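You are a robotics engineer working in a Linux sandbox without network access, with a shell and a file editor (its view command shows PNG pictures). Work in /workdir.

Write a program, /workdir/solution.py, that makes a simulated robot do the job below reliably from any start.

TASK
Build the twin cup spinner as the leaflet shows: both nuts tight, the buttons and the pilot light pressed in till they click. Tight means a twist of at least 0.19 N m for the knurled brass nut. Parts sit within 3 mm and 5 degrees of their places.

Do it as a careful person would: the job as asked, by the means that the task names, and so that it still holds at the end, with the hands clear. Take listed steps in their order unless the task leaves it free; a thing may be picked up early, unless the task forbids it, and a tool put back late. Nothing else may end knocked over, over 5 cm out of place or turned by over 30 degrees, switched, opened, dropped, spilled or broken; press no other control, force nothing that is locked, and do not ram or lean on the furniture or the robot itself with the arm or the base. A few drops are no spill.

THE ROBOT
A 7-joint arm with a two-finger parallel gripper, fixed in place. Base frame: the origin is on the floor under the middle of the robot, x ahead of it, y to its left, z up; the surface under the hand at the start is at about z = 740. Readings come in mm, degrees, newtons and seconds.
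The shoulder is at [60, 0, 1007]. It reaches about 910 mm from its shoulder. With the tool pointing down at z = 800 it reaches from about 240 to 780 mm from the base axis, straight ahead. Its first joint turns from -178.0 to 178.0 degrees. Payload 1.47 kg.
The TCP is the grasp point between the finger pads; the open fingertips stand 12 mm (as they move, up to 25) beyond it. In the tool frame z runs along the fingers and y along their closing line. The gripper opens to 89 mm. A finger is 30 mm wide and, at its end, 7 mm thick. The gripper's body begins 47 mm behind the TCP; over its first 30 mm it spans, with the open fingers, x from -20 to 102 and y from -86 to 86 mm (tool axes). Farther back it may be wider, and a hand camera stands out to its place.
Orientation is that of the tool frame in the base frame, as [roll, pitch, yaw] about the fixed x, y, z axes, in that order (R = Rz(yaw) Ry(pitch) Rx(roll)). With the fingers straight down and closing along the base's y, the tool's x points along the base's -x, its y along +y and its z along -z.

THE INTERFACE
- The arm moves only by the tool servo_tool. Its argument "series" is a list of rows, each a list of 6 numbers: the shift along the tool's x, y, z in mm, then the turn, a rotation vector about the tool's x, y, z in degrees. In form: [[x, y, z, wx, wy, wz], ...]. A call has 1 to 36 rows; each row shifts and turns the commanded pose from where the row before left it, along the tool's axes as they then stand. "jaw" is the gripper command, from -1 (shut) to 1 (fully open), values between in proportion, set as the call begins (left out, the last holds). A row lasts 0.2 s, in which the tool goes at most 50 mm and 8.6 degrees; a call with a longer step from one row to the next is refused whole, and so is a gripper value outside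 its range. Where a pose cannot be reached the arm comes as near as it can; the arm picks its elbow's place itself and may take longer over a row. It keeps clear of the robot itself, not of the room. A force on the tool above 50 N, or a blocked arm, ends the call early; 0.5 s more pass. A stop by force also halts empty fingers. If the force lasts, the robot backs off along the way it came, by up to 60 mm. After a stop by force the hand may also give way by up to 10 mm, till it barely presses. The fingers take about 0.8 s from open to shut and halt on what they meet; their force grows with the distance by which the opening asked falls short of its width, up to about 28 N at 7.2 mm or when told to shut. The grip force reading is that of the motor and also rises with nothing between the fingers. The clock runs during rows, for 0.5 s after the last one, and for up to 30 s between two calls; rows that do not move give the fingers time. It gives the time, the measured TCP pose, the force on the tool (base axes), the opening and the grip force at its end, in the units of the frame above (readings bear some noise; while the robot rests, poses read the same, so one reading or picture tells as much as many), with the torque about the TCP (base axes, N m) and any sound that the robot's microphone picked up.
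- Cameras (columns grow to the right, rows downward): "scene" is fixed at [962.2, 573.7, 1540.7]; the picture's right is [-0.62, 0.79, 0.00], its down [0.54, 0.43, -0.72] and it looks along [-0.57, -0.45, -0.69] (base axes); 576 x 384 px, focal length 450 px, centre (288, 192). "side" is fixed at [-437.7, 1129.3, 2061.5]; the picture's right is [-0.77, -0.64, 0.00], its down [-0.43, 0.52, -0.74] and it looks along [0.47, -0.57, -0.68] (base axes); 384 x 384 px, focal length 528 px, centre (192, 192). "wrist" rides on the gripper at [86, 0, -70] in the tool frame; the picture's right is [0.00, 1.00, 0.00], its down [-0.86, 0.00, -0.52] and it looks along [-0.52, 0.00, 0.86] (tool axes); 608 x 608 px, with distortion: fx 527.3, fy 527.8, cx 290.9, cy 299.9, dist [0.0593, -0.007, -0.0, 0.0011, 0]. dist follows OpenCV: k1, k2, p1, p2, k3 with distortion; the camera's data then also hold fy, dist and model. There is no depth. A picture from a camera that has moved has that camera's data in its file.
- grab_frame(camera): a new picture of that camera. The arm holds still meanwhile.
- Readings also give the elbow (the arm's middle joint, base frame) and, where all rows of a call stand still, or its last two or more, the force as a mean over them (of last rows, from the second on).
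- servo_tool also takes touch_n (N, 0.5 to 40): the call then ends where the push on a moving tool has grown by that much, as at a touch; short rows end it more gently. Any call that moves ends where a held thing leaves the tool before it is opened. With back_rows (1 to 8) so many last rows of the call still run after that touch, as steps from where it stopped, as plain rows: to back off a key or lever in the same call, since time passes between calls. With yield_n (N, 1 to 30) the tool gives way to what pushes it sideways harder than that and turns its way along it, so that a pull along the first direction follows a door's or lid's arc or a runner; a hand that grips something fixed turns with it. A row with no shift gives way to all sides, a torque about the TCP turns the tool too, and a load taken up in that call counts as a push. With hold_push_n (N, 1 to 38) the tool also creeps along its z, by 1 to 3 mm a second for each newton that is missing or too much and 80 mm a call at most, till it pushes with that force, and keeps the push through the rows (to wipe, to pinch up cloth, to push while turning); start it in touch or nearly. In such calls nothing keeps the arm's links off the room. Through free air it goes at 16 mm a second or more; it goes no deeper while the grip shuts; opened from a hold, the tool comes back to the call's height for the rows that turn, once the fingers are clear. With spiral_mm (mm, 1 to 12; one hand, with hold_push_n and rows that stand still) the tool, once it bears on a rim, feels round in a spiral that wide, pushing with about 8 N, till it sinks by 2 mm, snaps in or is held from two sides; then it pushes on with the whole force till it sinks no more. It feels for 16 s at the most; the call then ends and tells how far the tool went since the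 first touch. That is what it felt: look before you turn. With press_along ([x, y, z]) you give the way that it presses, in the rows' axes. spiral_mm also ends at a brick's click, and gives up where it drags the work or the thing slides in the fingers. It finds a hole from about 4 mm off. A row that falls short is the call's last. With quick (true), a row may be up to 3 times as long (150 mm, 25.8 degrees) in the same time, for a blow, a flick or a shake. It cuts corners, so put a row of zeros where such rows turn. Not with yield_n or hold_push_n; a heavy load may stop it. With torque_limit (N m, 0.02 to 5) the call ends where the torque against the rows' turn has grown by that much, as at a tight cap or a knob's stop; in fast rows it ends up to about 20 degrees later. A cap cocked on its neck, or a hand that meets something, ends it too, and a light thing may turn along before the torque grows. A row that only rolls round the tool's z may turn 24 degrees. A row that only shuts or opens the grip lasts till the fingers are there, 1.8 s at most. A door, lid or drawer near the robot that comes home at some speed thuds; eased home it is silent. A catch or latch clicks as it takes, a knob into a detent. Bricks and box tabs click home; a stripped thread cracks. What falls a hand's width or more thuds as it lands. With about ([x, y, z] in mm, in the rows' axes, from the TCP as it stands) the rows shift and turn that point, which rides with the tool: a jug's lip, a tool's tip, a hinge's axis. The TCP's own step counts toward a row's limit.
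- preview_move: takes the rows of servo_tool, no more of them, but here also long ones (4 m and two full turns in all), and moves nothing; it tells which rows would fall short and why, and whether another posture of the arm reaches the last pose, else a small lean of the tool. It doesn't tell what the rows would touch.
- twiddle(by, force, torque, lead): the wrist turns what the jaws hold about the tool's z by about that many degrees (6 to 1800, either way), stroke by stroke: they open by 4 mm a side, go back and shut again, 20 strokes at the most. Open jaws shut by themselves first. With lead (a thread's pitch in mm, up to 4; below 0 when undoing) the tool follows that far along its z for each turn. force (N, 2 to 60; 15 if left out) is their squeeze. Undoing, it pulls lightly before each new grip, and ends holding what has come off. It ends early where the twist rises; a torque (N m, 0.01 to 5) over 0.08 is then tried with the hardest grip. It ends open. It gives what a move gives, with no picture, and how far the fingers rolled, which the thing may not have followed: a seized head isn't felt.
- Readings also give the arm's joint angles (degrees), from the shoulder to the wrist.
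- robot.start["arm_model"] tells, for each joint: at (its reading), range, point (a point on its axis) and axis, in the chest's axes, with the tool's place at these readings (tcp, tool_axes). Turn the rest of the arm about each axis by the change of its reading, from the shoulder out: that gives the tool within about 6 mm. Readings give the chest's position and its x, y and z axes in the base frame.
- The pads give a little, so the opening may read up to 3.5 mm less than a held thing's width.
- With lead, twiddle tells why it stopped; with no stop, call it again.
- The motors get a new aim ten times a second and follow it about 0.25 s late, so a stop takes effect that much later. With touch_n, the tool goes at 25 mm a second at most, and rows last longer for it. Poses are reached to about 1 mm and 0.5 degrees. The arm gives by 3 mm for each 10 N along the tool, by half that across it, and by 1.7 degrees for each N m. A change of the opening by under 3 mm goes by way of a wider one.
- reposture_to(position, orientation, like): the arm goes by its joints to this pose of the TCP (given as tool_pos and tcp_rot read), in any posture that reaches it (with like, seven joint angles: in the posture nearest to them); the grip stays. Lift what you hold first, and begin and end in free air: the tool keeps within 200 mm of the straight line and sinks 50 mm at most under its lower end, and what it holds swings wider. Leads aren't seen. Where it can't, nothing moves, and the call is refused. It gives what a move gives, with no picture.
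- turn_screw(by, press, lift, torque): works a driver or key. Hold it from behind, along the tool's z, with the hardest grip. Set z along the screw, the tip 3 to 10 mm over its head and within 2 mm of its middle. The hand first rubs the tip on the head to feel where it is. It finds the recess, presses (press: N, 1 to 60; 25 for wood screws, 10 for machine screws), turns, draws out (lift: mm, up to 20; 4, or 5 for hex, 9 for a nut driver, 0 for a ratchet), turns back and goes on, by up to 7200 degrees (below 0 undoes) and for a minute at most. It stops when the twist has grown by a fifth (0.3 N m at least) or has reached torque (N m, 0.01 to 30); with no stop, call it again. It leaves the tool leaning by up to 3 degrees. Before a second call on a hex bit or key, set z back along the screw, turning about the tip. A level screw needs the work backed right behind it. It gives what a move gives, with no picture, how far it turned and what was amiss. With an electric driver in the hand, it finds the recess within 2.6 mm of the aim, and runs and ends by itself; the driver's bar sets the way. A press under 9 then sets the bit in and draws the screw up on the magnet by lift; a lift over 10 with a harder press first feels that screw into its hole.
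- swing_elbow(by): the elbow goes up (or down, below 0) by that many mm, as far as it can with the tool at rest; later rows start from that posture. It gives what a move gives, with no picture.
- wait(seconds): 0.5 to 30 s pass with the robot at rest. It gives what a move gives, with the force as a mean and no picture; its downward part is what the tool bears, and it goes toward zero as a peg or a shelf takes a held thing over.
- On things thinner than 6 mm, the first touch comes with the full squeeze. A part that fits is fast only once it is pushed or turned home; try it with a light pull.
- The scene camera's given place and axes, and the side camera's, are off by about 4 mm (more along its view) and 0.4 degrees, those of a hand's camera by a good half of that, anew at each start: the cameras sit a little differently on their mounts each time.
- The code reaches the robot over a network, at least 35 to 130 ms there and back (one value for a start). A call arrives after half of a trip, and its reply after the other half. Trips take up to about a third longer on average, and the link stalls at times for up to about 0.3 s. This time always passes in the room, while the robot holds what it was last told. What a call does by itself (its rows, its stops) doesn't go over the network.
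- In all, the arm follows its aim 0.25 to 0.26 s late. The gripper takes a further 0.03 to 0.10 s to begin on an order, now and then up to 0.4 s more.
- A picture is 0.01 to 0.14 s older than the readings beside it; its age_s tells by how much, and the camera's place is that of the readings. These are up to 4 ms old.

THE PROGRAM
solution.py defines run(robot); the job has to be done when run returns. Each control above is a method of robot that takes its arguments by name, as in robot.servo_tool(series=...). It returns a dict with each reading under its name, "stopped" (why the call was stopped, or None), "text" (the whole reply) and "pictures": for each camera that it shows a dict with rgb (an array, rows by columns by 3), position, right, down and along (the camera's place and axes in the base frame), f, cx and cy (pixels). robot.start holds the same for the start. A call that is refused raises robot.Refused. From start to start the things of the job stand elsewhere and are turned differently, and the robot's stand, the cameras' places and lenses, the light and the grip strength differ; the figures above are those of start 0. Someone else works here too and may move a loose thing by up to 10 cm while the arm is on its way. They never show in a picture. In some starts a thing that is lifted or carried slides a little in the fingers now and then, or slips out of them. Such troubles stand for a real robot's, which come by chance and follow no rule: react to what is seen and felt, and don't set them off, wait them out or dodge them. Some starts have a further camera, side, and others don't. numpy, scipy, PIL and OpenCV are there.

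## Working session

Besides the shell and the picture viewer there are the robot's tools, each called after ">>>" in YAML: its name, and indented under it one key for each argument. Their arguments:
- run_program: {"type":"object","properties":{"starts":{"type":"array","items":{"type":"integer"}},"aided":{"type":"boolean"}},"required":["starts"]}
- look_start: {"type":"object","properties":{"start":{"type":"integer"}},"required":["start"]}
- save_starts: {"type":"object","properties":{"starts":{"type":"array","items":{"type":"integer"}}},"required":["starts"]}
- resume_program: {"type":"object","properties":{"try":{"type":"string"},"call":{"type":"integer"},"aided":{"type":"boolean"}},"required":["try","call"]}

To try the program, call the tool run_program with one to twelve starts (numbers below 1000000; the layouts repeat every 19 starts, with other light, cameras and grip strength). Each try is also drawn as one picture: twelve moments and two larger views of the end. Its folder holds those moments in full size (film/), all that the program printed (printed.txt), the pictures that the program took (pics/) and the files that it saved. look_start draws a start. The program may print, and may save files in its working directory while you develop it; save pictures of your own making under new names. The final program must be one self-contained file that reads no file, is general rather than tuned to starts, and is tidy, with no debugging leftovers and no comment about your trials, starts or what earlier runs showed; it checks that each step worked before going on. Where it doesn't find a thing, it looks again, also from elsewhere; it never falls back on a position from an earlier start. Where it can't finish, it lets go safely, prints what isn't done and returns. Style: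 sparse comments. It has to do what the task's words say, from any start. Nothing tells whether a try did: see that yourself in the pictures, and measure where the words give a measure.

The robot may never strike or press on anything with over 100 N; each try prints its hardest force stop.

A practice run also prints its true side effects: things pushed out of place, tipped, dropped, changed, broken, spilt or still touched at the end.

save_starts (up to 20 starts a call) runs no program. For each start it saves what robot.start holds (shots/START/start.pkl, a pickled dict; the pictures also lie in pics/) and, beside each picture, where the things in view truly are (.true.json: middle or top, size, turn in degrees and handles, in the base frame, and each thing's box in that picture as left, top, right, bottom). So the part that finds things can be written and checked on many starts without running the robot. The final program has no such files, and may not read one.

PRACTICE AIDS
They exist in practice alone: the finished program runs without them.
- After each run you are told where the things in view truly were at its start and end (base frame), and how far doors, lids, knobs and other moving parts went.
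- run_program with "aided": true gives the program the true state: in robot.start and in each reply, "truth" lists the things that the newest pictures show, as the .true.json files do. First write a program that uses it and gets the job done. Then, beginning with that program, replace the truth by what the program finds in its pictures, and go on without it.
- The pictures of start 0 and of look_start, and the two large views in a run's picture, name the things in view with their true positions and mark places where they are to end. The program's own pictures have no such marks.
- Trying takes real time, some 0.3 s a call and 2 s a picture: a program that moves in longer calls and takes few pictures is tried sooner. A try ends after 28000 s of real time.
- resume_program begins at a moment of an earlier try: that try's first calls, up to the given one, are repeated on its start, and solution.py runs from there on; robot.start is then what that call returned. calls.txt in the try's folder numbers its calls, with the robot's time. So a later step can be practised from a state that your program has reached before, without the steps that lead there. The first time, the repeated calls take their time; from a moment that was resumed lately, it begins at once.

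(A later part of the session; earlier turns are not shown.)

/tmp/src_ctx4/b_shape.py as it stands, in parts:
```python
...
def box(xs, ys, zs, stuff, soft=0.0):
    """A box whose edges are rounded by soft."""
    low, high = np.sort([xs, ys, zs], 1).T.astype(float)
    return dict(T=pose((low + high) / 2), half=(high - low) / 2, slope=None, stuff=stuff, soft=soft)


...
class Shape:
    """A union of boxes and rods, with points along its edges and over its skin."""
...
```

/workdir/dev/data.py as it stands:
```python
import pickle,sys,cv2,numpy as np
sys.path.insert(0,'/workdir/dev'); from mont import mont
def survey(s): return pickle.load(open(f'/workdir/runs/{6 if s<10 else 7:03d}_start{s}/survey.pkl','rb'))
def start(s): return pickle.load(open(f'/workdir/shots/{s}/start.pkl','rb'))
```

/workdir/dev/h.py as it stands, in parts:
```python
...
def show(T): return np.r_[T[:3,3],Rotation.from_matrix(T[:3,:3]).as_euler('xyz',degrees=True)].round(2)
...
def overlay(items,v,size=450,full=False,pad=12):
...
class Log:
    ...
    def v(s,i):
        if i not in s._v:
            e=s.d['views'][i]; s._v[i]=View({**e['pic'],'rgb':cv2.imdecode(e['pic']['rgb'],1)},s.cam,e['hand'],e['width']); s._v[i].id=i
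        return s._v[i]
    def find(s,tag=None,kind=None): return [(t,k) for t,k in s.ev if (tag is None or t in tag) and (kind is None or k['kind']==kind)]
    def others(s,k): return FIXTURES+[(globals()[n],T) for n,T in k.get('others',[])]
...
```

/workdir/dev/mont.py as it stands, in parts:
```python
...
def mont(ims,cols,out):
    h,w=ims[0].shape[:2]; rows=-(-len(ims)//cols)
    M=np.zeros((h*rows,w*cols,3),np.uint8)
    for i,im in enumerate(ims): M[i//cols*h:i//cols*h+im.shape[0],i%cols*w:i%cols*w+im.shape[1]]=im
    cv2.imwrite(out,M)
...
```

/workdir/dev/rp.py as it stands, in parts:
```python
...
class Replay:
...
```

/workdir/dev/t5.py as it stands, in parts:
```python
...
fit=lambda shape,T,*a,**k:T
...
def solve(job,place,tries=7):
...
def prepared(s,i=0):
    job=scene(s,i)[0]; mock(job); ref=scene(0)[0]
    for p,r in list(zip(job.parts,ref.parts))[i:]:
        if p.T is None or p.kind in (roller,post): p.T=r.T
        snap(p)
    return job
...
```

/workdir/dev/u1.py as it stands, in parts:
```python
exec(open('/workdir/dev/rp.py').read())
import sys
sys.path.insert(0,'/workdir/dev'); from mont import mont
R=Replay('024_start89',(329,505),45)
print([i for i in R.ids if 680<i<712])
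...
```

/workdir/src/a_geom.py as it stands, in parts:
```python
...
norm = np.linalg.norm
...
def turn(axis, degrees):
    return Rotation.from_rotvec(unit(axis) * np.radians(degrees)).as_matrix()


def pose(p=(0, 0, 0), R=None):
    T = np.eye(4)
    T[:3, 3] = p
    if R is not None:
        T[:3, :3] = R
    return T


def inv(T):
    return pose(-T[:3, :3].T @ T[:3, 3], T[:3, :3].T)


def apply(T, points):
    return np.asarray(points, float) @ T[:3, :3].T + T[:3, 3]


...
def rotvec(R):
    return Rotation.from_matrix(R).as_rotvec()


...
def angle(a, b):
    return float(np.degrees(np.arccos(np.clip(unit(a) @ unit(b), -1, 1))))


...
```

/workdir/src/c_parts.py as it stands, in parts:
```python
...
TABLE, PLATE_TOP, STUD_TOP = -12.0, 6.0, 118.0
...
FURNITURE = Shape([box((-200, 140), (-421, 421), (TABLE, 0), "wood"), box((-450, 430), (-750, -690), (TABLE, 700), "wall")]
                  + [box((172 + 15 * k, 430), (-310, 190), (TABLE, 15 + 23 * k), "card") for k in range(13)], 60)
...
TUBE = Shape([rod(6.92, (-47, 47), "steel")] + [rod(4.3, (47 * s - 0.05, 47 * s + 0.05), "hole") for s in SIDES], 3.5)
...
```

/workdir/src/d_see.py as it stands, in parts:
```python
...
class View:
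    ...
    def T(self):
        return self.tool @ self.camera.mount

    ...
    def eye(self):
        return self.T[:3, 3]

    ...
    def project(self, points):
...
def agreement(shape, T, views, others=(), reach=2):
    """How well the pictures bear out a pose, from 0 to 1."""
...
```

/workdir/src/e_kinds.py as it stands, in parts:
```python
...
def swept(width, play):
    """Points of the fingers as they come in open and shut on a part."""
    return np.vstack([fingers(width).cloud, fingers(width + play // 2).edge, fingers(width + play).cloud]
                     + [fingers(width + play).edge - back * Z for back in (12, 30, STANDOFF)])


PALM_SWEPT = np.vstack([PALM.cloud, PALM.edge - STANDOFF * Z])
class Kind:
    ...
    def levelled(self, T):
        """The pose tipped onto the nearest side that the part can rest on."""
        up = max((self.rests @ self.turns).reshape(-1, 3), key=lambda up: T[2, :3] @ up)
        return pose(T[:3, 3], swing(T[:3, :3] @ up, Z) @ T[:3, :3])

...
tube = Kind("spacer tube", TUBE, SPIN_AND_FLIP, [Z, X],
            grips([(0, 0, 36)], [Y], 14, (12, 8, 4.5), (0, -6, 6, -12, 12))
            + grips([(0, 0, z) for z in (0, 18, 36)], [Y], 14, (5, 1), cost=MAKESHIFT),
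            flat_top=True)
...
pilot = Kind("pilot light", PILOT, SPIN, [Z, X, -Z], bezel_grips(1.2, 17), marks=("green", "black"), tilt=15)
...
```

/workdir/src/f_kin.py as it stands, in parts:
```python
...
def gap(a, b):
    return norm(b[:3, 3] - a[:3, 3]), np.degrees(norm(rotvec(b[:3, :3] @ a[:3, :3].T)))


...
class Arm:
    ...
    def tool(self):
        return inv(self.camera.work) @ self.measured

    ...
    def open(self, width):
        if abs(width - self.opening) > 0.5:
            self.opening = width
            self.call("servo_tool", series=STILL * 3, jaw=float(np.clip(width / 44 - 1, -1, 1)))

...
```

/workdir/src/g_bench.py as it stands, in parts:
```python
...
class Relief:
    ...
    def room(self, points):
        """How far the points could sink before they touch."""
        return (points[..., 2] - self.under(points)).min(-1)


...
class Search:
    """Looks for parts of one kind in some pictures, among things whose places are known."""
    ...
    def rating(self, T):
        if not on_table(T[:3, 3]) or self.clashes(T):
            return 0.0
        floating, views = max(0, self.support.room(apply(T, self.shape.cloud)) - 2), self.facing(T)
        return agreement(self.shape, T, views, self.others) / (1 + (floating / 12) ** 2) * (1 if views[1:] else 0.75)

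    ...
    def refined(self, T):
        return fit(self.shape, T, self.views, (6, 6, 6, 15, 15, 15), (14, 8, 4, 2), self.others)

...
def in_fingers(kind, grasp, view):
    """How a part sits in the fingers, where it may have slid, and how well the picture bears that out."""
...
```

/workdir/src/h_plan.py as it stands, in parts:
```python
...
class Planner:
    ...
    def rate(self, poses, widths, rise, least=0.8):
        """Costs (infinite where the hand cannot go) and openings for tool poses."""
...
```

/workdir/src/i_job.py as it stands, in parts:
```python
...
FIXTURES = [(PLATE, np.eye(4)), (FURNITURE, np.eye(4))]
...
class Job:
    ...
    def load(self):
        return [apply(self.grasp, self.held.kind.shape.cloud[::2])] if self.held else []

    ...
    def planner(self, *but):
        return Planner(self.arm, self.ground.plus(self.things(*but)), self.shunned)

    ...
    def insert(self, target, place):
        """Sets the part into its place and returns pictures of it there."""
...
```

View /tmp/a.png

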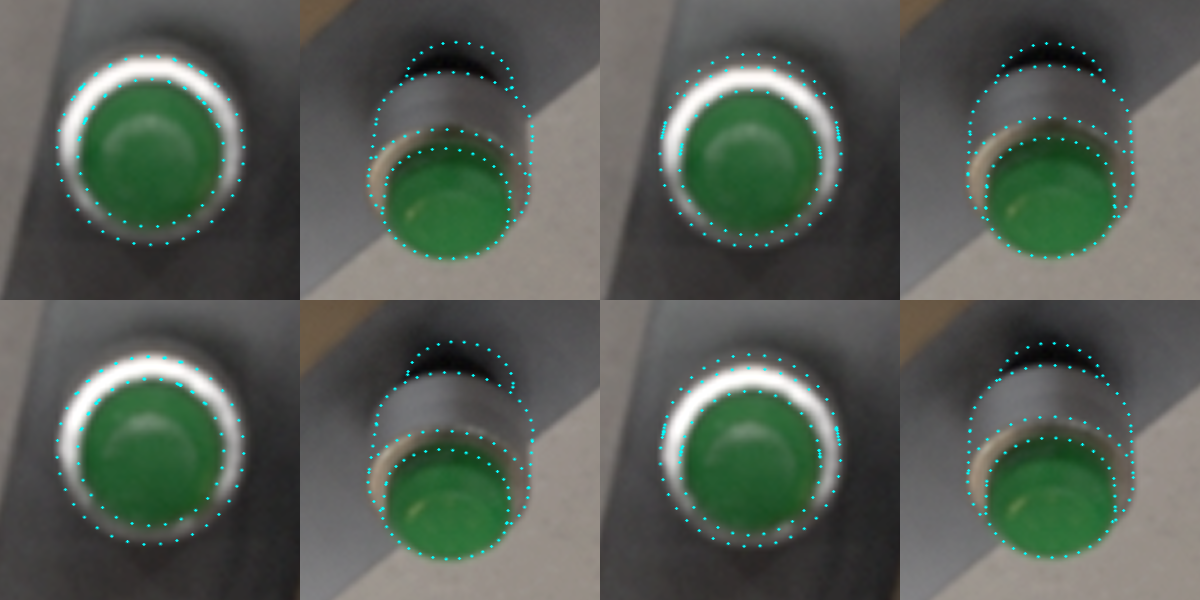

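```bash
cd /workdir && export OMP_NUM_THREADS=1 OPENBLAS_NUM_THREADS=1 && cat > dev/u2.py <<'E'
exec(open('/workdir/dev/h.py').read())
import sys
KINDS={k.name:k for k in list(globals().values()) if isinstance(k,Kind)}
for f in sorted(glob.glob('runs/0%s_*/log.pkl'%sys.argv[1])):
    run=f.split('/')[1]; L=Log(run); ev=L.ev
    for n,(t,k) in enumerate(ev):
        if t!='inspect' or (n+1<len(ev) and ev[n+1][0]=='inspect' and ev[n+1][1]['views'][0]==k['views'][0]): continue
        kind=KINDS[k['kind']]; T=k['T']; tilt=gap(kind.levelled(T),T)[1]
        if not .5<tilt<25 or kind.shape.radius>35: continue
        vs=[L.v(i) for i in k['views']]; S=Search(kind,vs,L.others(k))
        Lv=fit(kind.shape,kind.levelled(T),vs,(2,2,2,.01,.01,3),(3,2),S.others)
        Fr=fit(kind.shape,Lv,vs,(2,2,2,10,10,3),(3,2),S.others)
        print(run,kind.name,T[:3,3].round(),'up %d tilt %.1f r %.2f | level %.2f | free %.1f %.2f'%(angle(T[:3,2],Z),tilt,S.rating(T),S.rating(Lv),gap(kind.levelled(Fr),Fr)[1],S.rating(Fr)),flush=True)
E
(python3 dev/u2.py '2[01]' > /tmp/o1 &  python3 dev/u2.py '2[23]' > /tmp/o2; wait); cat /tmp/o1 /tmp/o2; cat dev/t11.py
```

```text
020_start40 pilot light [-155.  230.    6.] up 164 tilt 15.9 r 0.00 | level 0.00 | free 2.5 0.00
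020_start40 pilot light [-155.  170.    6.] up 166 tilt 13.8 r 0.00 | level 0.00 | free 3.0 0.00
020_start40 pilot light [ 39. 123.  99.] up 160 tilt 19.4 r 0.20 | level 0.00 | free 0.0 0.00
020_start41 pilot light [-216.  -64.   -1.] up 8 tilt 8.6 r 0.70 | level 0.71 | free 1.6 0.72
020_start41 roller [ -55. -195.   14.] up 91 tilt 6.5 r 0.54 | level 0.53 | free 1.4 0.55
020_start41 roller [ -55. -255.   14.] up 87 tilt 6.3 r 0.51 | level 0.53 | free 0.5 0.53
020_start48 roller [ -55. -315.   14.] up 90 tilt 6.6 r 0.49 | level 0.49 | free 0.5 0.49
020_start49 roller [ -55. -315.   15.] up 89 tilt 7.2 r 0.55 | level 0.53 | free 0.6 0.55
020_start50 roller [ -55. -195.   14.] up 90 tilt 6.4 r 0.64 | level 0.61 | free 0.2 0.61
020_start50 roller [ -55. -375.   14.] up 90 tilt 7.5 r 0.56 | level 0.58 | free 0.2 0.57
020_start52 pilot light [-153.  -85.   11.] up 9 tilt 9.9 r 0.68 | level 0.70 | free 1.9 0.78
020_start56 pilot light [-182.  100.   11.] up 9 tilt 9.6 r 0.69 | level 0.80 | free 1.9 0.81
020_start56 button [-138.  148.    8.] up 8 tilt 8.3 r 0.00 | level 0.00 | free 2.9 0.00
021_start38 pilot light [-194.  204.   11.] up 10 tilt 10.0 r 0.68 | level 0.71 | free 1.4 0.72
021_start38 button [ 17. 167.  11.] up 7 tilt 7.2 r 0.71 | level 0.69 | free 5.3 0.73
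021_start42 roller [ -55. -255.   15.] up 90 tilt 6.7 r 0.49 | level 0.50 | free 0.1 0.50
021_start42 roller [ -55. -315.   15.] up 91 tilt 7.5 r 0.57 | level 0.52 | free 1.0 0.54
021_start43 roller [ -55. -195.   14.] up 89 tilt 7.4 r 0.56 | level 0.55 | free 0.2 0.55
021_start43 roller [ -55. -255.   14.] up 90 tilt 7.0 r 0.56 | level 0.60 | free 0.3 0.60
021_start44 roller [ -55. -255.   14.] up 90 tilt 6.2 r 0.46 | level 0.47 | free 0.4 0.46
021_start47 button [-140.  299.   11.] up 8 tilt 8.0 r 0.61 | level 0.66 | free 1.2 0.64
021_start51 roller [ -55. -255.   14.] up 90 tilt 7.3 r 0.58 | level 0.58 | free 1.0 0.59
021_start51 roller [ -55. -315.   14.] up 90 tilt 7.0 r 0.52 | level 0.53 | free 0.5 0.53
021_start57 roller [ -55. -195.   14.] up 88 tilt 7.5 r 0.52 | level 0.54 | free 0.9 0.54
022_start43 roller [ -55. -195.   14.] up 90 tilt 6.9 r 0.54 | level 0.53 | free 0.7 0.52
022_start58 roller [ -55. -195.   14.] up 88 tilt 7.0 r 0.54 | level 0.56 | free 0.9 0.56
022_start59 roller [ -55. -195.   14.] up 89 tilt 7.5 r 0.62 | level 0.62 | free 0.3 0.64
022_start59 roller [ -55. -255.   14.] up 89 tilt 6.3 r 0.62 | level 0.63 | free 0.2 0.62
022_start59 roller [ -55. -315.   14.] up 90 tilt 7.0 r 0.59 | level 0.59 | free 0.2 0.59
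022_start59 roller [ -55. -375.   14.] up 90 tilt 7.5 r 0.59 | level 0.60 | free 0.2 0.59
022_start60 pilot light [-217.  -64.   -1.] up 9 tilt 9.4 r 0.72 | level 0.78 | free 1.3 0.79
022_start60 roller [ -56. -195.   15.] up 90 tilt 7.4 r 0.51 | level 0.50 | free 0.2 0.50
022_start60 roller [ -55. -255.   14.] up 89 tilt 7.3 r 0.51 | level 0.48 | free 0.3 0.49
022_start60 roller [ -55. -315.   15.] up 90 tilt 7.3 r 0.47 | level 0.47 | free 0.7 0.46
022_start62 button [-53. 436.  -1.] up 7 tilt 7.3 r 0.73 | level 0.70 | free 3.8 0.71
022_start62 roller [ -55. -255.   14.] up 90 tilt 7.3 r 0.54 | level 0.55 | free 0.3 0.55
022_start62 roller [ -55. -315.   14.] up 90 tilt 7.1 r 0.51 | level 0.52 | free 0.7 0.53
023_start67 button [-144.   51.   11.] up 7 tilt 7.6 r 0.70 | level 0.74 | free 0.8 0.73
023_start69 roller [ -55. -255.   14.] up 90 tilt 6.2 r 0.55 | level 0.55 | free 0.5 0.54
023_start69 roller [ -55. -315.   14.] up 90 tilt 7.4 r 0.52 | level 0.52 | free 0.3 0.53
023_start70 pilot light [-141.  342.   11.] up 9 tilt 9.0 r 0.67 | level 0.71 | free 1.0 0.70
023_start71 button [ 21. 405.  11.] up 7 tilt 7.9 r 0.71 | level 0.69 | free 1.9 0.70
023_start71 button [-89. 295.  12.] up 7 tilt 7.5 r 0.72 | level 0.73 | free 0.8 0.72
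023_start71 roller [ -55. -195.   14.] up 91 tilt 7.3 r 0.47 | level 0.46 | free 1.1 0.43
023_start71 roller [ -55. -255.   14.] up 89 tilt 6.6 r 0.48 | level 0.48 | free 0.7 0.48
023_start72 roller [ -55. -195.   14.] up 89 tilt 6.1 r 0.53 | level 0.53 | free 0.7 0.54
023_start73 roller [ -55. -195.   14.] up 88 tilt 6.5 r 0.57 | level 0.53 | free 1.2 0.56
023_start74 pilot light [-144.   49.   11.] up 7 tilt 7.8 r 0.67 | level 0.75 | free 1.0 0.75
023_start74 roller [ -56. -255.   15.] up 89 tilt 7.5 r 0.59 | level 0.57 | free 0.6 0.57
023_start75 roller [ -55. -315.   14.] up 90 tilt 6.7 r 0.55 | level 0.55 | free 0.8 0.57
023_start79 pilot light [-216.  -64.   -1.] up 8 tilt 8.9 r 0.71 | level 0.79 | free 1.3 0.80
023_start79 roller [ -55. -375.   14.] up 90 tilt 6.3 r 0.59 | level 0.58 | free 0.3 0.58
023_start83 button [ 70. 411.  11.] up 7 tilt 7.1 r 0.70 | level 0.74 | free 0.9 0.73
023_start83 roller [ -55. -195.   14.] up 89 tilt 6.7 r 0.58 | level 0.55 | free 0.6 0.56
023_start83 roller [ -55. -255.   15.] up 89 tilt 6.8 r 0.56 | level 0.55 | free 0.3 0.55
023_start83 roller [ -55. -315.   14.] up 90 tilt 6.9 r 0.51 | level 0.49 | free 0.8 0.49
023_start87 roller [ -55. -315.   14.] up 90 tilt 7.3 r 0.55 | level 0.56 | free 0.9 0.56
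# dry runs from random dropped poses
import sys; A=sys.argv[1:]; sys.argv=['x']
exec(open('/workdir/dev/t5.py').read())
from scipy.spatial import ConvexHull
@functools.lru_cache(None)
def com(k):
    c=k.shape.cloud; p=np.random.default_rng(0).uniform(c.min(0),c.max(0),(40000,3)); return p[k.shape.distance(p)<0].mean(0)
def stable(k,rng):
    c=k.shape.cloud; c=c[ConvexHull(c).vertices]-com(k); up=unit(rng.normal(size=3)); h=lambda u:-(c@u.T).min(0)
    for it in range(150):
        u=unit(up+rng.normal(size=(30,3))*.08*.97**it); u=np.vstack([u,up]); up=u[h(u).argmin()]
    return turn(Z,rng.uniform(0,360))@swing(up,Z)
w=Planner.way
def way(self,goal,load):
    try: return w(self,goal,load)
    except Trouble:
        arm=self.arm; job.notes.append(f'{np.degrees(arm.joints).round().astype(int)}>{np.degrees(arm.solve([goal],spare=1)[0][0]).round().astype(int)}'.replace('  ',' ')); raise
Planner.way=way
for seed in (range(int(A[0]),int(A[1])) if len(A)==2 else map(int,A[1:])):
    rng=np.random.default_rng(seed); s=int(rng.integers(19)); i=int(rng.choice([1,3,4,6,7,9,11,15,17,19]))
    job=prepared(s,i); part,place=job.parts[i],job.places[i]; k=part.kind; rel=job.planner(part).relief; T0=part.T
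    for n in range(300):
        T=pose(T0[:3,3]+rng.uniform(0,1)*(place.T-T0)[:3,3]+rng.normal(size=3)*35,stable(k,rng) if n%20==0 else T[:3,:3]); c=apply(T,k.shape.cloud); r=rel.room(c)
        T=shifted(T,-r*Z); c[:,2]-=r; low=c[c[:,2]<c[:,2].min()+1]
        if on_table(T[:3,3],8) and np.mean(low[:,2]-rel.under(low)<7)>.7 and c[:,2].min()<22: break
    part.T=T; ok,txt=solve(job,place,8); print(seed,'L%d'%s,txt,flush=True)
```

```bash
cd /workdir && export OMP_NUM_THREADS=1 OPENBLAS_NUM_THREADS=1 && cat dev/ed.py && cat > dev/u3.py <<'E'
exec(open('/workdir/dev/rp.py').read())
import sys
KINDS={k.name:k for k in list(globals().values()) if isinstance(k,Kind)}
def rolls(kind,T,v):
    sh,A=kind.close_up,v.tool[:3,:3]; out=[]
    for r in (-7,0,7):
        F=fit(sh,pose(T[:3,3],turn(A[:,0],r)@T[:3,:3]),[v],(1,.3,1,4,2,.5),(8,5,3),axes=A); out.append((agreement(sh,F,[v],reach=3),np.degrees(rotvec(F[:3,:3]@T[:3,:3].T))@A))
    s,d=max(out,key=lambda r:r[0]); return 'was %.2f now %.2f roll %.1f'%(agreement(sh,T,[v],reach=3),s,d[0])
R=Replay('024_start89',(329,505),45)
for i in (706,711,786,792):
    v=R.v(i,16); best_=max((in_fingers(pilot,inv(g.T),v) for g in pilot.grips if g.cost<100 and -.98<g.T[2,2]<-.9),key=lambda r:r[1]); print(i,rolls(pilot,v.tool@best_[0],v))
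for run in '020_start41 020_start52 020_start56 021_start38 021_start47 022_start60 023_start67 023_start70 023_start71 023_start74 023_start79'.split():
    L=Log(run); print(run,[k['kind'][0]+' '+rolls(KINDS[k['kind']],k['T'],L.v(k['views'][0])) for t,k in L.find(('inhand',)) if k['kind'] in('pilot light','button')][1::2])
E
python3 dev/u3.py
```

```text
def sub(f,*pairs):
    p='/workdir/src/'+f; s=open(p).read()
    for a,b in zip(pairs[::2],pairs[1::2]):
        assert s.count(a)==1,(s.count(a),a); s=s.replace(a,b)
    open(p,'w').write(s)
def swap(f,a,b,new):
    """replace from marker a up to (not including) marker b"""
    p='/workdir/src/'+f; s=open(p).read(); i=s.index(a); j=s.index(b,i+1) if b else len(s)
    open(p,'w').write(s[:i]+new+s[j:])
706 was 0.40 now 0.56 roll 7.0
711 was 0.47 now 0.52 roll 5.4
786 was 0.36 now 0.58 roll 6.7
792 was 0.42 now 0.48 roll 1.4
020_start41 ['p was 0.43 now 0.59 roll -5.8', 'b was 0.58 now 0.59 roll 0.5', 'b was 0.49 now 0.51 roll 0.1']
020_start52 ['p was 0.41 now 0.58 roll -6.0', 'b was 0.62 now 0.65 roll 1.9', 'b was 0.48 now 0.51 roll 1.0', 'b was 0.63 now 0.62 roll -0.1']
020_start56 ['p was 0.36 now 0.51 roll 6.3', 'b was 0.63 now 0.64 roll 0.7', 'b was 0.60 now 0.62 roll 1.2']
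021_start38 ['p was 0.53 now 0.57 roll 0.4', 'b was 0.41 now 0.42 roll 1.5', 'b was 0.64 now 0.66 roll 1.7', 'b was 0.65 now 0.67 roll -0.5', 'b was 0.56 now 0.57 roll -0.4', 'b was 0.61 now 0.63 roll 1.2']
021_start47 ['p was 0.59 now 0.59 roll -0.6', 'p was 0.60 now 0.61 roll 0.0', 'b was 0.70 now 0.70 roll 0.1', 'b was 0.58 now 0.59 roll -1.8', 'b was 0.62 now 0.62 roll -0.6']
022_start60 ['p was 0.47 now 0.57 roll -5.3', 'b was 0.61 now 0.63 roll 0.5', 'b was 0.61 now 0.61 roll 0.3']
023_start67 ['p was 0.55 now 0.57 roll 0.0', 'b was 0.52 now 0.56 roll -0.9', 'b was 0.72 now 0.73 roll -1.0']
023_start70 ['p was 0.67 now 0.66 roll -0.3', 'p was 0.53 now 0.57 roll 0.5', 'p was 0.54 now 0.53 roll 0.3', 'p was 0.59 now 0.60 roll 0.7', 'b was 0.66 now 0.68 roll 0.4', 'b was 0.65 now 0.65 roll 1.1']
023_start71 ['p was 0.48 now 0.48 roll 1.4', 'b was 0.46 now 0.46 roll 1.1', 'b was 0.57 now 0.60 roll -0.8', 'b was 0.61 now 0.61 roll 0.3']
023_start74 ['p was 0.55 now 0.60 roll 3.4', 'b was 0.61 now 0.61 roll 0.1', 'b was 0.76 now 0.79 roll -2.2', 'b was 0.60 now 0.60 roll 0.1', 'b was 0.57 now 0.58 roll 1.5']
023_start79 ['p was 0.48 now 0.50 roll -1.2', 'p was 0.60 now 0.60 roll -0.5', 'b was 0.65 now 0.68 roll -1.2', 'b was 0.62 now 0.61 roll -0.2']
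```

```bash
cd /workdir && export OMP_NUM_THREADS=1 OPENBLAS_NUM_THREADS=1 && cat > dev/u4.py <<'E'
import sys; sys.argv=['x']
exec(open('/workdir/dev/rp.py').read())
sys.path.insert(0,'/workdir/dev'); from mont import mont
R=Replay('024_start92',(490,124),0)
ids=[i for i in R.ids if i>R.ids[-1]-30]; vs=[R.v(i) for i in ids]
S=Search(tube,vs,FIXTURES); T=S.refined(pose((129,154,9),turn(Z,103)@turn(Y,90))); print(show(T),S.rating(T)); 
T2=S.refined(pose((129,154,9),turn(Z,13)@turn(Y,90))); print(show(T2),S.rating(T2)); 
f=S.run(2); print([(round(a,2),show(T),T[:3,2]) for a,T in f]); T=[T for a,T in f if T[2,3]<30][0]; np.save('/tmp/tube92.npy',T)
mont([overlay([(TUBE,T),(FURNITURE,np.eye(4))],v,400,full=True) for v in vs],4,'/tmp/a.png')
E
python3 dev/u4.py; python3 dev/falls.py 20 | tail -50
```

```text
[ 127.14  153.18   10.13 -174.99   78.62  -80.  ] 0.11420102293203618
[129.35 153.18   7.29  -3.54  88.92  15.37] 0.0
[(np.float64(0.3), array([155.33, -78.92, -10.5 ,  97.76, -89.55,  -7.95]), array([-0., -1., -0.])), (np.float64(0.27), array([  43.55, -194.31,    4.83,  -13.85,  -88.53,   10.23]), array([-1.  ,  0.06,  0.02])), (np.float64(0.22), array([ -3.92, -89.93,  11.52, -79.43, -88.96, 169.38]), array([-0., -1.,  0.]))]
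20_40 motor [116 335  59] > [ 42 107  95] repos 1.2s end [115 334  26   0   0 -90]
20_40 nut [-223   88   20] > [-134 -248   33] repos 2.5s end [-137 -116    7    0    0  148]
20_53 motor [171 339  43] > [ 42 103  92] repos 2.1s end [ 195  368   26   45  -90 -134]
20_53 nut [ 92 436  21] > [-147  300   30] repos 1.1s end [242 454   0   0 -90 -95]
20_54 hood [-100  551   79] > [-152  562   92] repos 1.9s end [-103  568   36 -180    0  176]
21_38 button [  8 307  33] > [ 37 124 130] repos 2.0s end [ 41 164  10   0   0  -5]
21_38 button [-45 250  33] > [ 37 124 130] servo 0.8s end [ 17 167  10   0   0  -8]
21_39 arm [  95 -247   50] > [-42  21  84] wait 1.6s end [  52 -285   41  -36  -88  124]
21_42 button [-183  235   34] > [-33 126 130] repos 2.3s end [-80 247  11   0   0   8]
21_51 arm [  15 -248   46] > [41 21 81] repos 0.8s end [  15 -287   31  -93  -44 -178]
22_60 hood [ 10 218  93] > [  0 124  99] servo 2.9s end [ 13 230  48   0   0 -93]
22_61 light [ 21 329  33] > [  0 124 130] servo 1.0s end [-13 329  11   0   0  -5]
22_61 button [-183  235   33] > [-33 126 130] wait 1.5s end [-106  288   11    0  -90  -45]
22_61 pan [-175 -437   25] > [-42 -86  35] wait 1.6s end [ -38 -114   18    0    0   67]
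22_62 pan [-172 -189   28] > [ 42 -86  35] servo 1.1s end [ -98 -185   18    0  -14    7]
22_62 pan [-104 -186   37] > [ 42 -86  35] wait 1.6s end [ 42 -86  14   0   0  90]
22_62 pan [-127 -369   28] > [-42 -86  35] wait 1.6s end [-42 -98  19   0   0  94]
22_62 arm [  95 -247   46] > [-42  22  81] wait 1.5s end [ -16 -285   20   -9  -83  101]
22_66 motor [ 90 304  65] > [ 19 118 101] servo 0.8s end [ 42 303  26   0   0 -64]
22_66 pan [-140 -340   28] > [-42 -86  35] repos 3.6s end [-48 -98  18   4   4  79]
22_67 motor [ 31 256  59] > [ 42 107  95] servo 2.6s end [  30  255   26    0    0 -151]
23_67 arm [  15 -248   46] > [42 22 81] repos 1.0s end [ -14 -285   20  -66  -74  158]
23_70 light [-225  276   21] > [ -4 123 130] servo 3.5s end [-190  330    9  -84  -90    0]
23_71 button [-133  297   33] > [-38 124 130] servo 3.2s end [-89 295  12  -6  -4  11]
23_71 pan [-151 -204   28] > [ 42 -86  35] servo 3.1s end [ 39 -90  19   0   0  93]
23_74 motor [ 50 416  52] > [-160  300   52] servo 4.5s end [ 16 405  26   0   0  74]
23_79 nut [ -7 290  28] > [-84 124 132] wait 1.6s end [-13 291   7   0   0 -66]
23_83 motor [183 288  47] > [ 42 107  95] servo 5.5s end [155 320  21   0 -48 180]
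23_83 pan [-165 -135   28] > [ 42 -86  35] wait 1.6s end [-100 -136   14    0    0   94]
```

View /tmp/a.png

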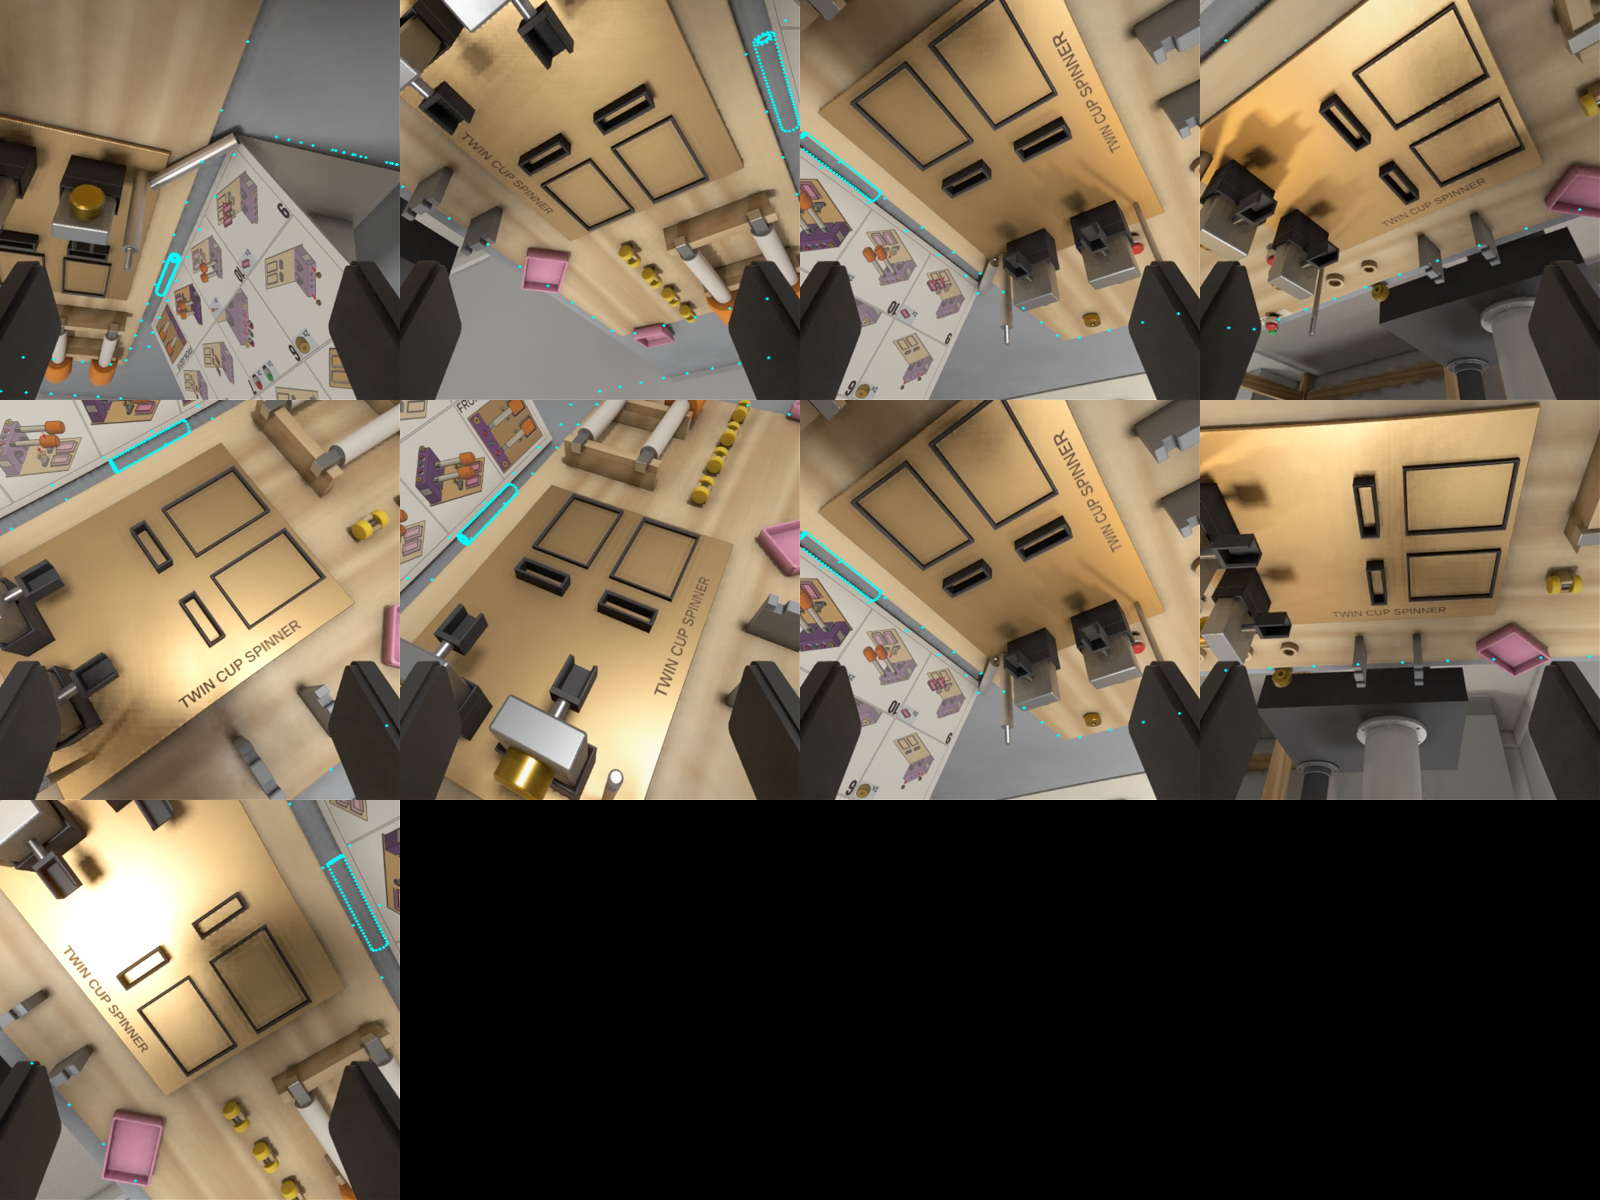

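```bash
cd /workdir && export OMP_NUM_THREADS=1 OPENBLAS_NUM_THREADS=1 && cat > dev/u4.py <<'E'
import sys; sys.argv=['x']
exec(open('/workdir/dev/rp.py').read())
sys.path.insert(0,'/workdir/dev'); from mont import mont
R=Replay('024_start92',(490,124),0)
vs=[R.v(i) for i in R.ids[-12:]]; vs=[v for v in vs if norm(v.project(np.array([[129,154,9.]]))-(300,250))<80]
S=Search(tube,vs,FIXTURES); sc,T=max(((S.rating(T),T) for T in [S.refined(pose((129,154,9),turn(Z,a)@turn(Y,95))) for a in range(30,70,5)]),key=lambda r:r[0]); print(show(T),T[:3,2],sc); np.save('/tmp/tube92.npy',T)
CARD=Shape([box((172+15*k,187+15*k),(-310,190),(TABLE,15+23*k),'card') for k in range(13)],6)
mont([overlay([(TUBE,T),(CARD,np.eye(4))],v,600,full=True) for v in vs[:3]],3,'/tmp/a.png')
E
python3 dev/u4.py; cat > dev/u5.py <<'E'
import sys; sys.argv=['x']
exec(open('/workdir/dev/t5.py').read())
job=prepared(16,3); part,place=job.parts[3],job.places[3]; part.T=T=np.load('/tmp/tube92.npy'); p=job.planner(part)
import collections; C=collections.Counter()
for g in tube.grips:
    for S in tube.turns:
        P=T@pose(R=S)@g.T
        if P[2,2]>-.47: continue
        a=p.near.room(apply(P,PALM_SWEPT)); b=p.tight.room(apply(P,swept(14,6))); C[a>4,b>.8]+=1
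        if a>-15 and b>.8: print(show(P),round(a),round(b,1),g.cost,p.rate(P[None],np.array([14]),70))
print(C); print(solve(job,place))
E
python3 dev/u5.py | tail -30
```

```text
[ 128.96  153.81    9.15 -179.3    82.31 -134.41] [ 0.7   0.7  -0.13] 0.610016275869398
[122.44 155.86  32.22 164.94  -6.8   48.78] -15 1.6 125 (array([inf]), array([0.]))
[122.44 155.86  32.22 164.94  -6.8   48.78] -15 1.6 125 (array([inf]), array([0.]))
Counter({(np.False_, np.False_): 4569, (np.False_, np.True_): 58, (np.True_, np.False_): 25})
(False, '** spacer tube [129 154   9] tilt 97: <there is no way to take the spacer tube> 9s')
```

View /tmp/a.png

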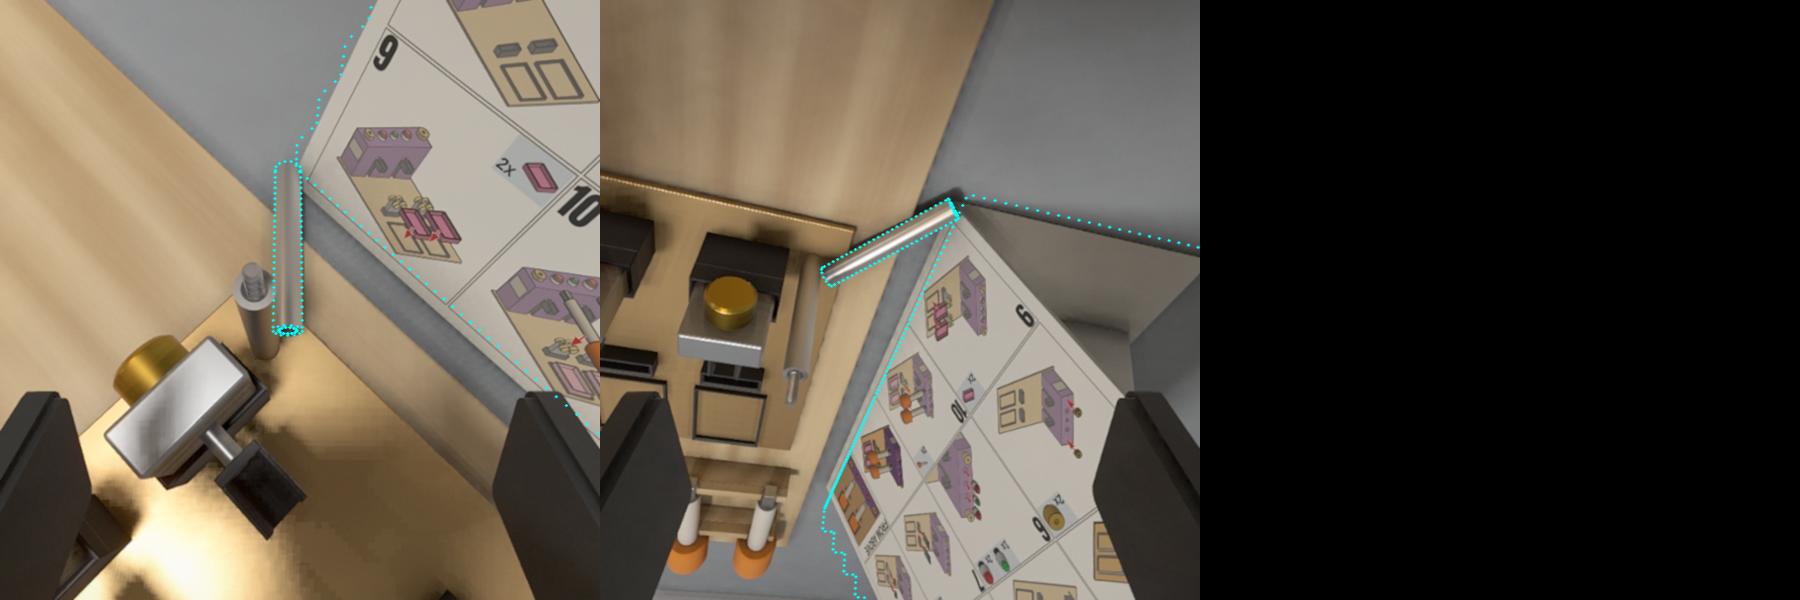

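```bash
cd /workdir && export OMP_NUM_THREADS=1 OPENBLAS_NUM_THREADS=1 && sed -i 's/rng.normal(size=3)\*35/rng.normal(size=3)*(60 if k.round else 35)/; s/rng.choice(\[1,3,4,6,7,9,11,15,17,19\])/rng.choice([1,2,3,4,5,6,7,9,11,13,15,17,19])/' dev/t11.py && (timeout 560 python3 dev/t11.py 1000 1070 > /tmp/d1 2>&1 & timeout 560 python3 dev/t11.py 1100 1170 > /tmp/d2 2>&1; wait); wc -l /tmp/d1 /tmp/d2; grep -h -E '\*\*|<' /tmp/d1 /tmp/d2 | cut -c1-260
```

```text
   70 /tmp/d1
   70 /tmp/d2
  140 total
1012 L14 ** hood [-21 214  33] tilt 90: hood(-65,270 w3+18 c142 lean 30>60 up 180) hood(-15,250 w53+18 c40 lean 0>0 up 180) hood(-15,250 w53+18 c40 lean 0>0 up 180) hood(-15,250 w53+18 c40 lean 0>0 up 180) hood(-15,250 w53+18 c40 lean 0>0 up 180) hood(-15,250 
1014 L11 ** nut [ 30 168  12] tilt 90: <there is no way to take the nut> 12s
1024 L10 ** nut [236 356  -5] tilt 179: <there is no way to take the nut> 10s
1036 L7 ** hood [ 53 211  27] tilt 90: SHOVE SHOVE SHOVE SHOVE SHOVE SHOVE hood(10,230 w3+18 c172 lean 15>15 up 90) hood(-25,245 w3+18 c120 lean 60>30 up 180) 14s
1115 L0 ** hood [ 38 252  27] tilt 89: SHOVE SHOVE SHOVE SHOVE SHOVE SHOVE SHOVE SHOVE 15s
1133 L18 ** nut [-131  248   12] tilt 89: nut(-5,295 w25+18 c130 lean 33>30 up 30) SHORT[  3. -23.  28. 181. -27. -15.  10.] <short> nut(-5,295 w25+18 c130 lean 33>30 up 30) SHORT[ 14. -22.  26. 181.  -5. -14. 174.] <short> nut(-5,295 w25+18 c130 lean 33>30 up
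```

```bash
cd /workdir && cat > solution.py <<'E'
def run(robot):
    print(robot.start['text'])
    import numpy as np
    from scipy.spatial.transform import Rotation
    R=Rotation.from_euler('xyz',robot.start['tcp_rot'],degrees=True).as_matrix()
    for d in ((0,0,10),(10,0,0),(0,0,-10)):
        print(d,robot.preview_move(series=[[*(np.array(d)@R).tolist(),0,0,0]]*8)['text'][:500])
E
cat runs/024_start96/pics/586_wrist.json; grep -n '"range"' -r dev/data.py; python3 - <<'E'
exec(open('/workdir/dev/data.py').read()); print(start(0)['arm_model'])
E
```

```text
{"position": [257.4, -88.3, 902.7], "right": [0.4784, -0.8393, -0.2582], "down": [-0.8231, -0.3262, -0.4648], "along": [0.3058, 0.4349, -0.847], "f": 527.3, "cx": 290.9, "cy": 299.9, "fy": 527.8, "dist": [0.0593, -0.007, -0.0, 0.0011, 0], "model": "radial", "age_s": 0.02}{'at': [68.56, -36.77, -35.17, 122.58, -20.17, 88.91, -140.51], 'range': [[-175.0, 175.0], [-116.0, 118.0], [-175.0, 175.0], [-3.0, 181.0], [-175.0, 175.0], [-95.0, 178.0], [-175.0, 175.0]], 'point': [[60.0, 0.0, 0.0], [60.0, 0.0, 0.0], [-4.1, -163.3, 234.7], [36.6, -142.3, 260.4], [318.8, 55.9, 326.6], [318.8, 55.9, 326.6], [377.5, 104.2, 229.6]], 'axis': [[0.0, 0.0, 1.0], [-0.9308, 0.3655, 0.0], [-0.2188, -0.5572, 0.801], [-0.5923, 0.7283, 0.3448], [0.7713, 0.6362, -0.019], [-0.6363, 0.7714, 0.0], [0.0, 0.0, -1.0]], 'slides': [False, False, False, False, False, False, False], 'tcp': [377.5, 104.2, 79.8], 'tool_axes': [[-1.0, -0.0004, 0.0], [-0.0004, 1.0, 0.0], [0.0, 0.0, -1.0]]}
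```

>>> resume_program:
  try: "024_start96"
  call: 514

```text
start 96: the program ran to its end; ended at 1003 s after 3 calls; force stops 0; side effects: twin nut1 is still touched; picture: runs/025_start96/film.png
truly, at the start (base frame, mm): motor hood middle [500.0, 168.0, 801.0], turned -90.0 degrees; gear motor middle [614.0, 311.0, 778.0], turned -70.0 degrees; spacer tube middle [410.0, 330.0, 799.0], turned -90.0 degrees; roller post middle [330.0, -30.0, 775.0], turned -90.0 degrees; roller middle [435.0, -245.0, 766.0], turned -168.0 degrees; roller middle [435.0, -305.0, 766.0], turned -168.0 degrees; drip pan middle [286.0, -227.0, 759.0], turned -89.0 degrees; orange foam arm middle [585.0, -335.0, 782.0], turned 90.0 degrees; gear motor middle [337.0, 421.0, 766.0], turned 162.0 degrees; spacer tube middle [410.0, 270.0, 799.0], turned -90.0 degrees; roller post middle [330.0, -100.0, 775.0], turned -90.0 degrees; roller middle [435.0, -365.0, 766.0], turned -168.0 degrees; roller middle [435.0, -425.0, 766.0], turned -168.0 degrees; drip pan middle [376.0, -502.0, 755.0], turned -19.0 degrees; orange foam arm middle [505.0, -335.0, 782.0], turned 90.0 degrees; knurled brass nut middle [276.0, 281.0, 753.0], turned 86.0 degrees
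truly, at the end (base frame, mm): motor hood middle [491.0, 74.0, 807.0], turned -90.0 degrees; gear motor middle [532.0, 57.0, 814.0], turned -90.0 degrees; spacer tube middle [405.0, 74.0, 805.0], turned -137.0 degrees; roller post middle [330.0, -30.0, 775.0], turned -90.0 degrees; roller middle [435.0, -245.0, 766.0], turned -172.0 degrees; roller middle [435.0, -305.0, 766.0], turned -172.0 degrees; drip pan middle [359.0, -390.0, 760.0], turned -60.0 degrees; orange foam arm middle [585.0, -335.0, 782.0], turned 90.0 degrees; gear motor middle [448.0, 56.0, 814.0], turned -90.0 degrees; spacer tube middle [574.0, 75.0, 805.0], turned -110.0 degrees; roller post middle [330.0, -100.0, 775.0], turned -90.0 degrees; roller middle [435.0, -365.0, 766.0], turned -172.0 degrees; roller middle [435.0, -425.0, 766.0], turned -172.0 degrees; drip pan middle [376.0, -503.0, 754.0], turned -19.0 degrees; orange foam arm middle [505.0, -335.0, 782.0], turned 90.0 degrees; knurled brass nut middle [574.0, 74.0, 863.0], turned -164.0 degrees
time: 1002.2
tool_pos: [278.1, -54.3, 817.0]
tcp_rot: [-151.9, -56.6, 6.0]
ft_force: [0.2, -0.1, -0.9]
ft_torque: [0.02, 0.0, 0.02]
width: 0.0
grasp_force: 22.8
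joint angles: [-75.1, -12.9, 8.2, 175.6, 67.1, 68.4, -145.4]
elbow: [65.3, 17.7, 1303.6]
out of reach, approached as far as the arm can: row 2 (row 2: the arm would meet the robot's body; short by 6.0 mm and 0.0 degrees)
joints allow a turn about the tool's z of: [320.0, 0.0]
chest position: [0.1, -0.0, 1007.0]
chest axes: [[1.0, 0.0, 0.0], [0.0, 1.0, 0.0], [0.0, 0.0, 1.0]]
(0, 0, 10) would fall short: row 1, 2, 3, 4, 5, 6, 7, 8 (row 1: the arm would meet the robot's body; short by 10.0 mm and 0.0 degrees; another posture of the arm reaches the last pose)
(10, 0, 0) every row is in reach
(0, 0, -10) every row is in reach
```

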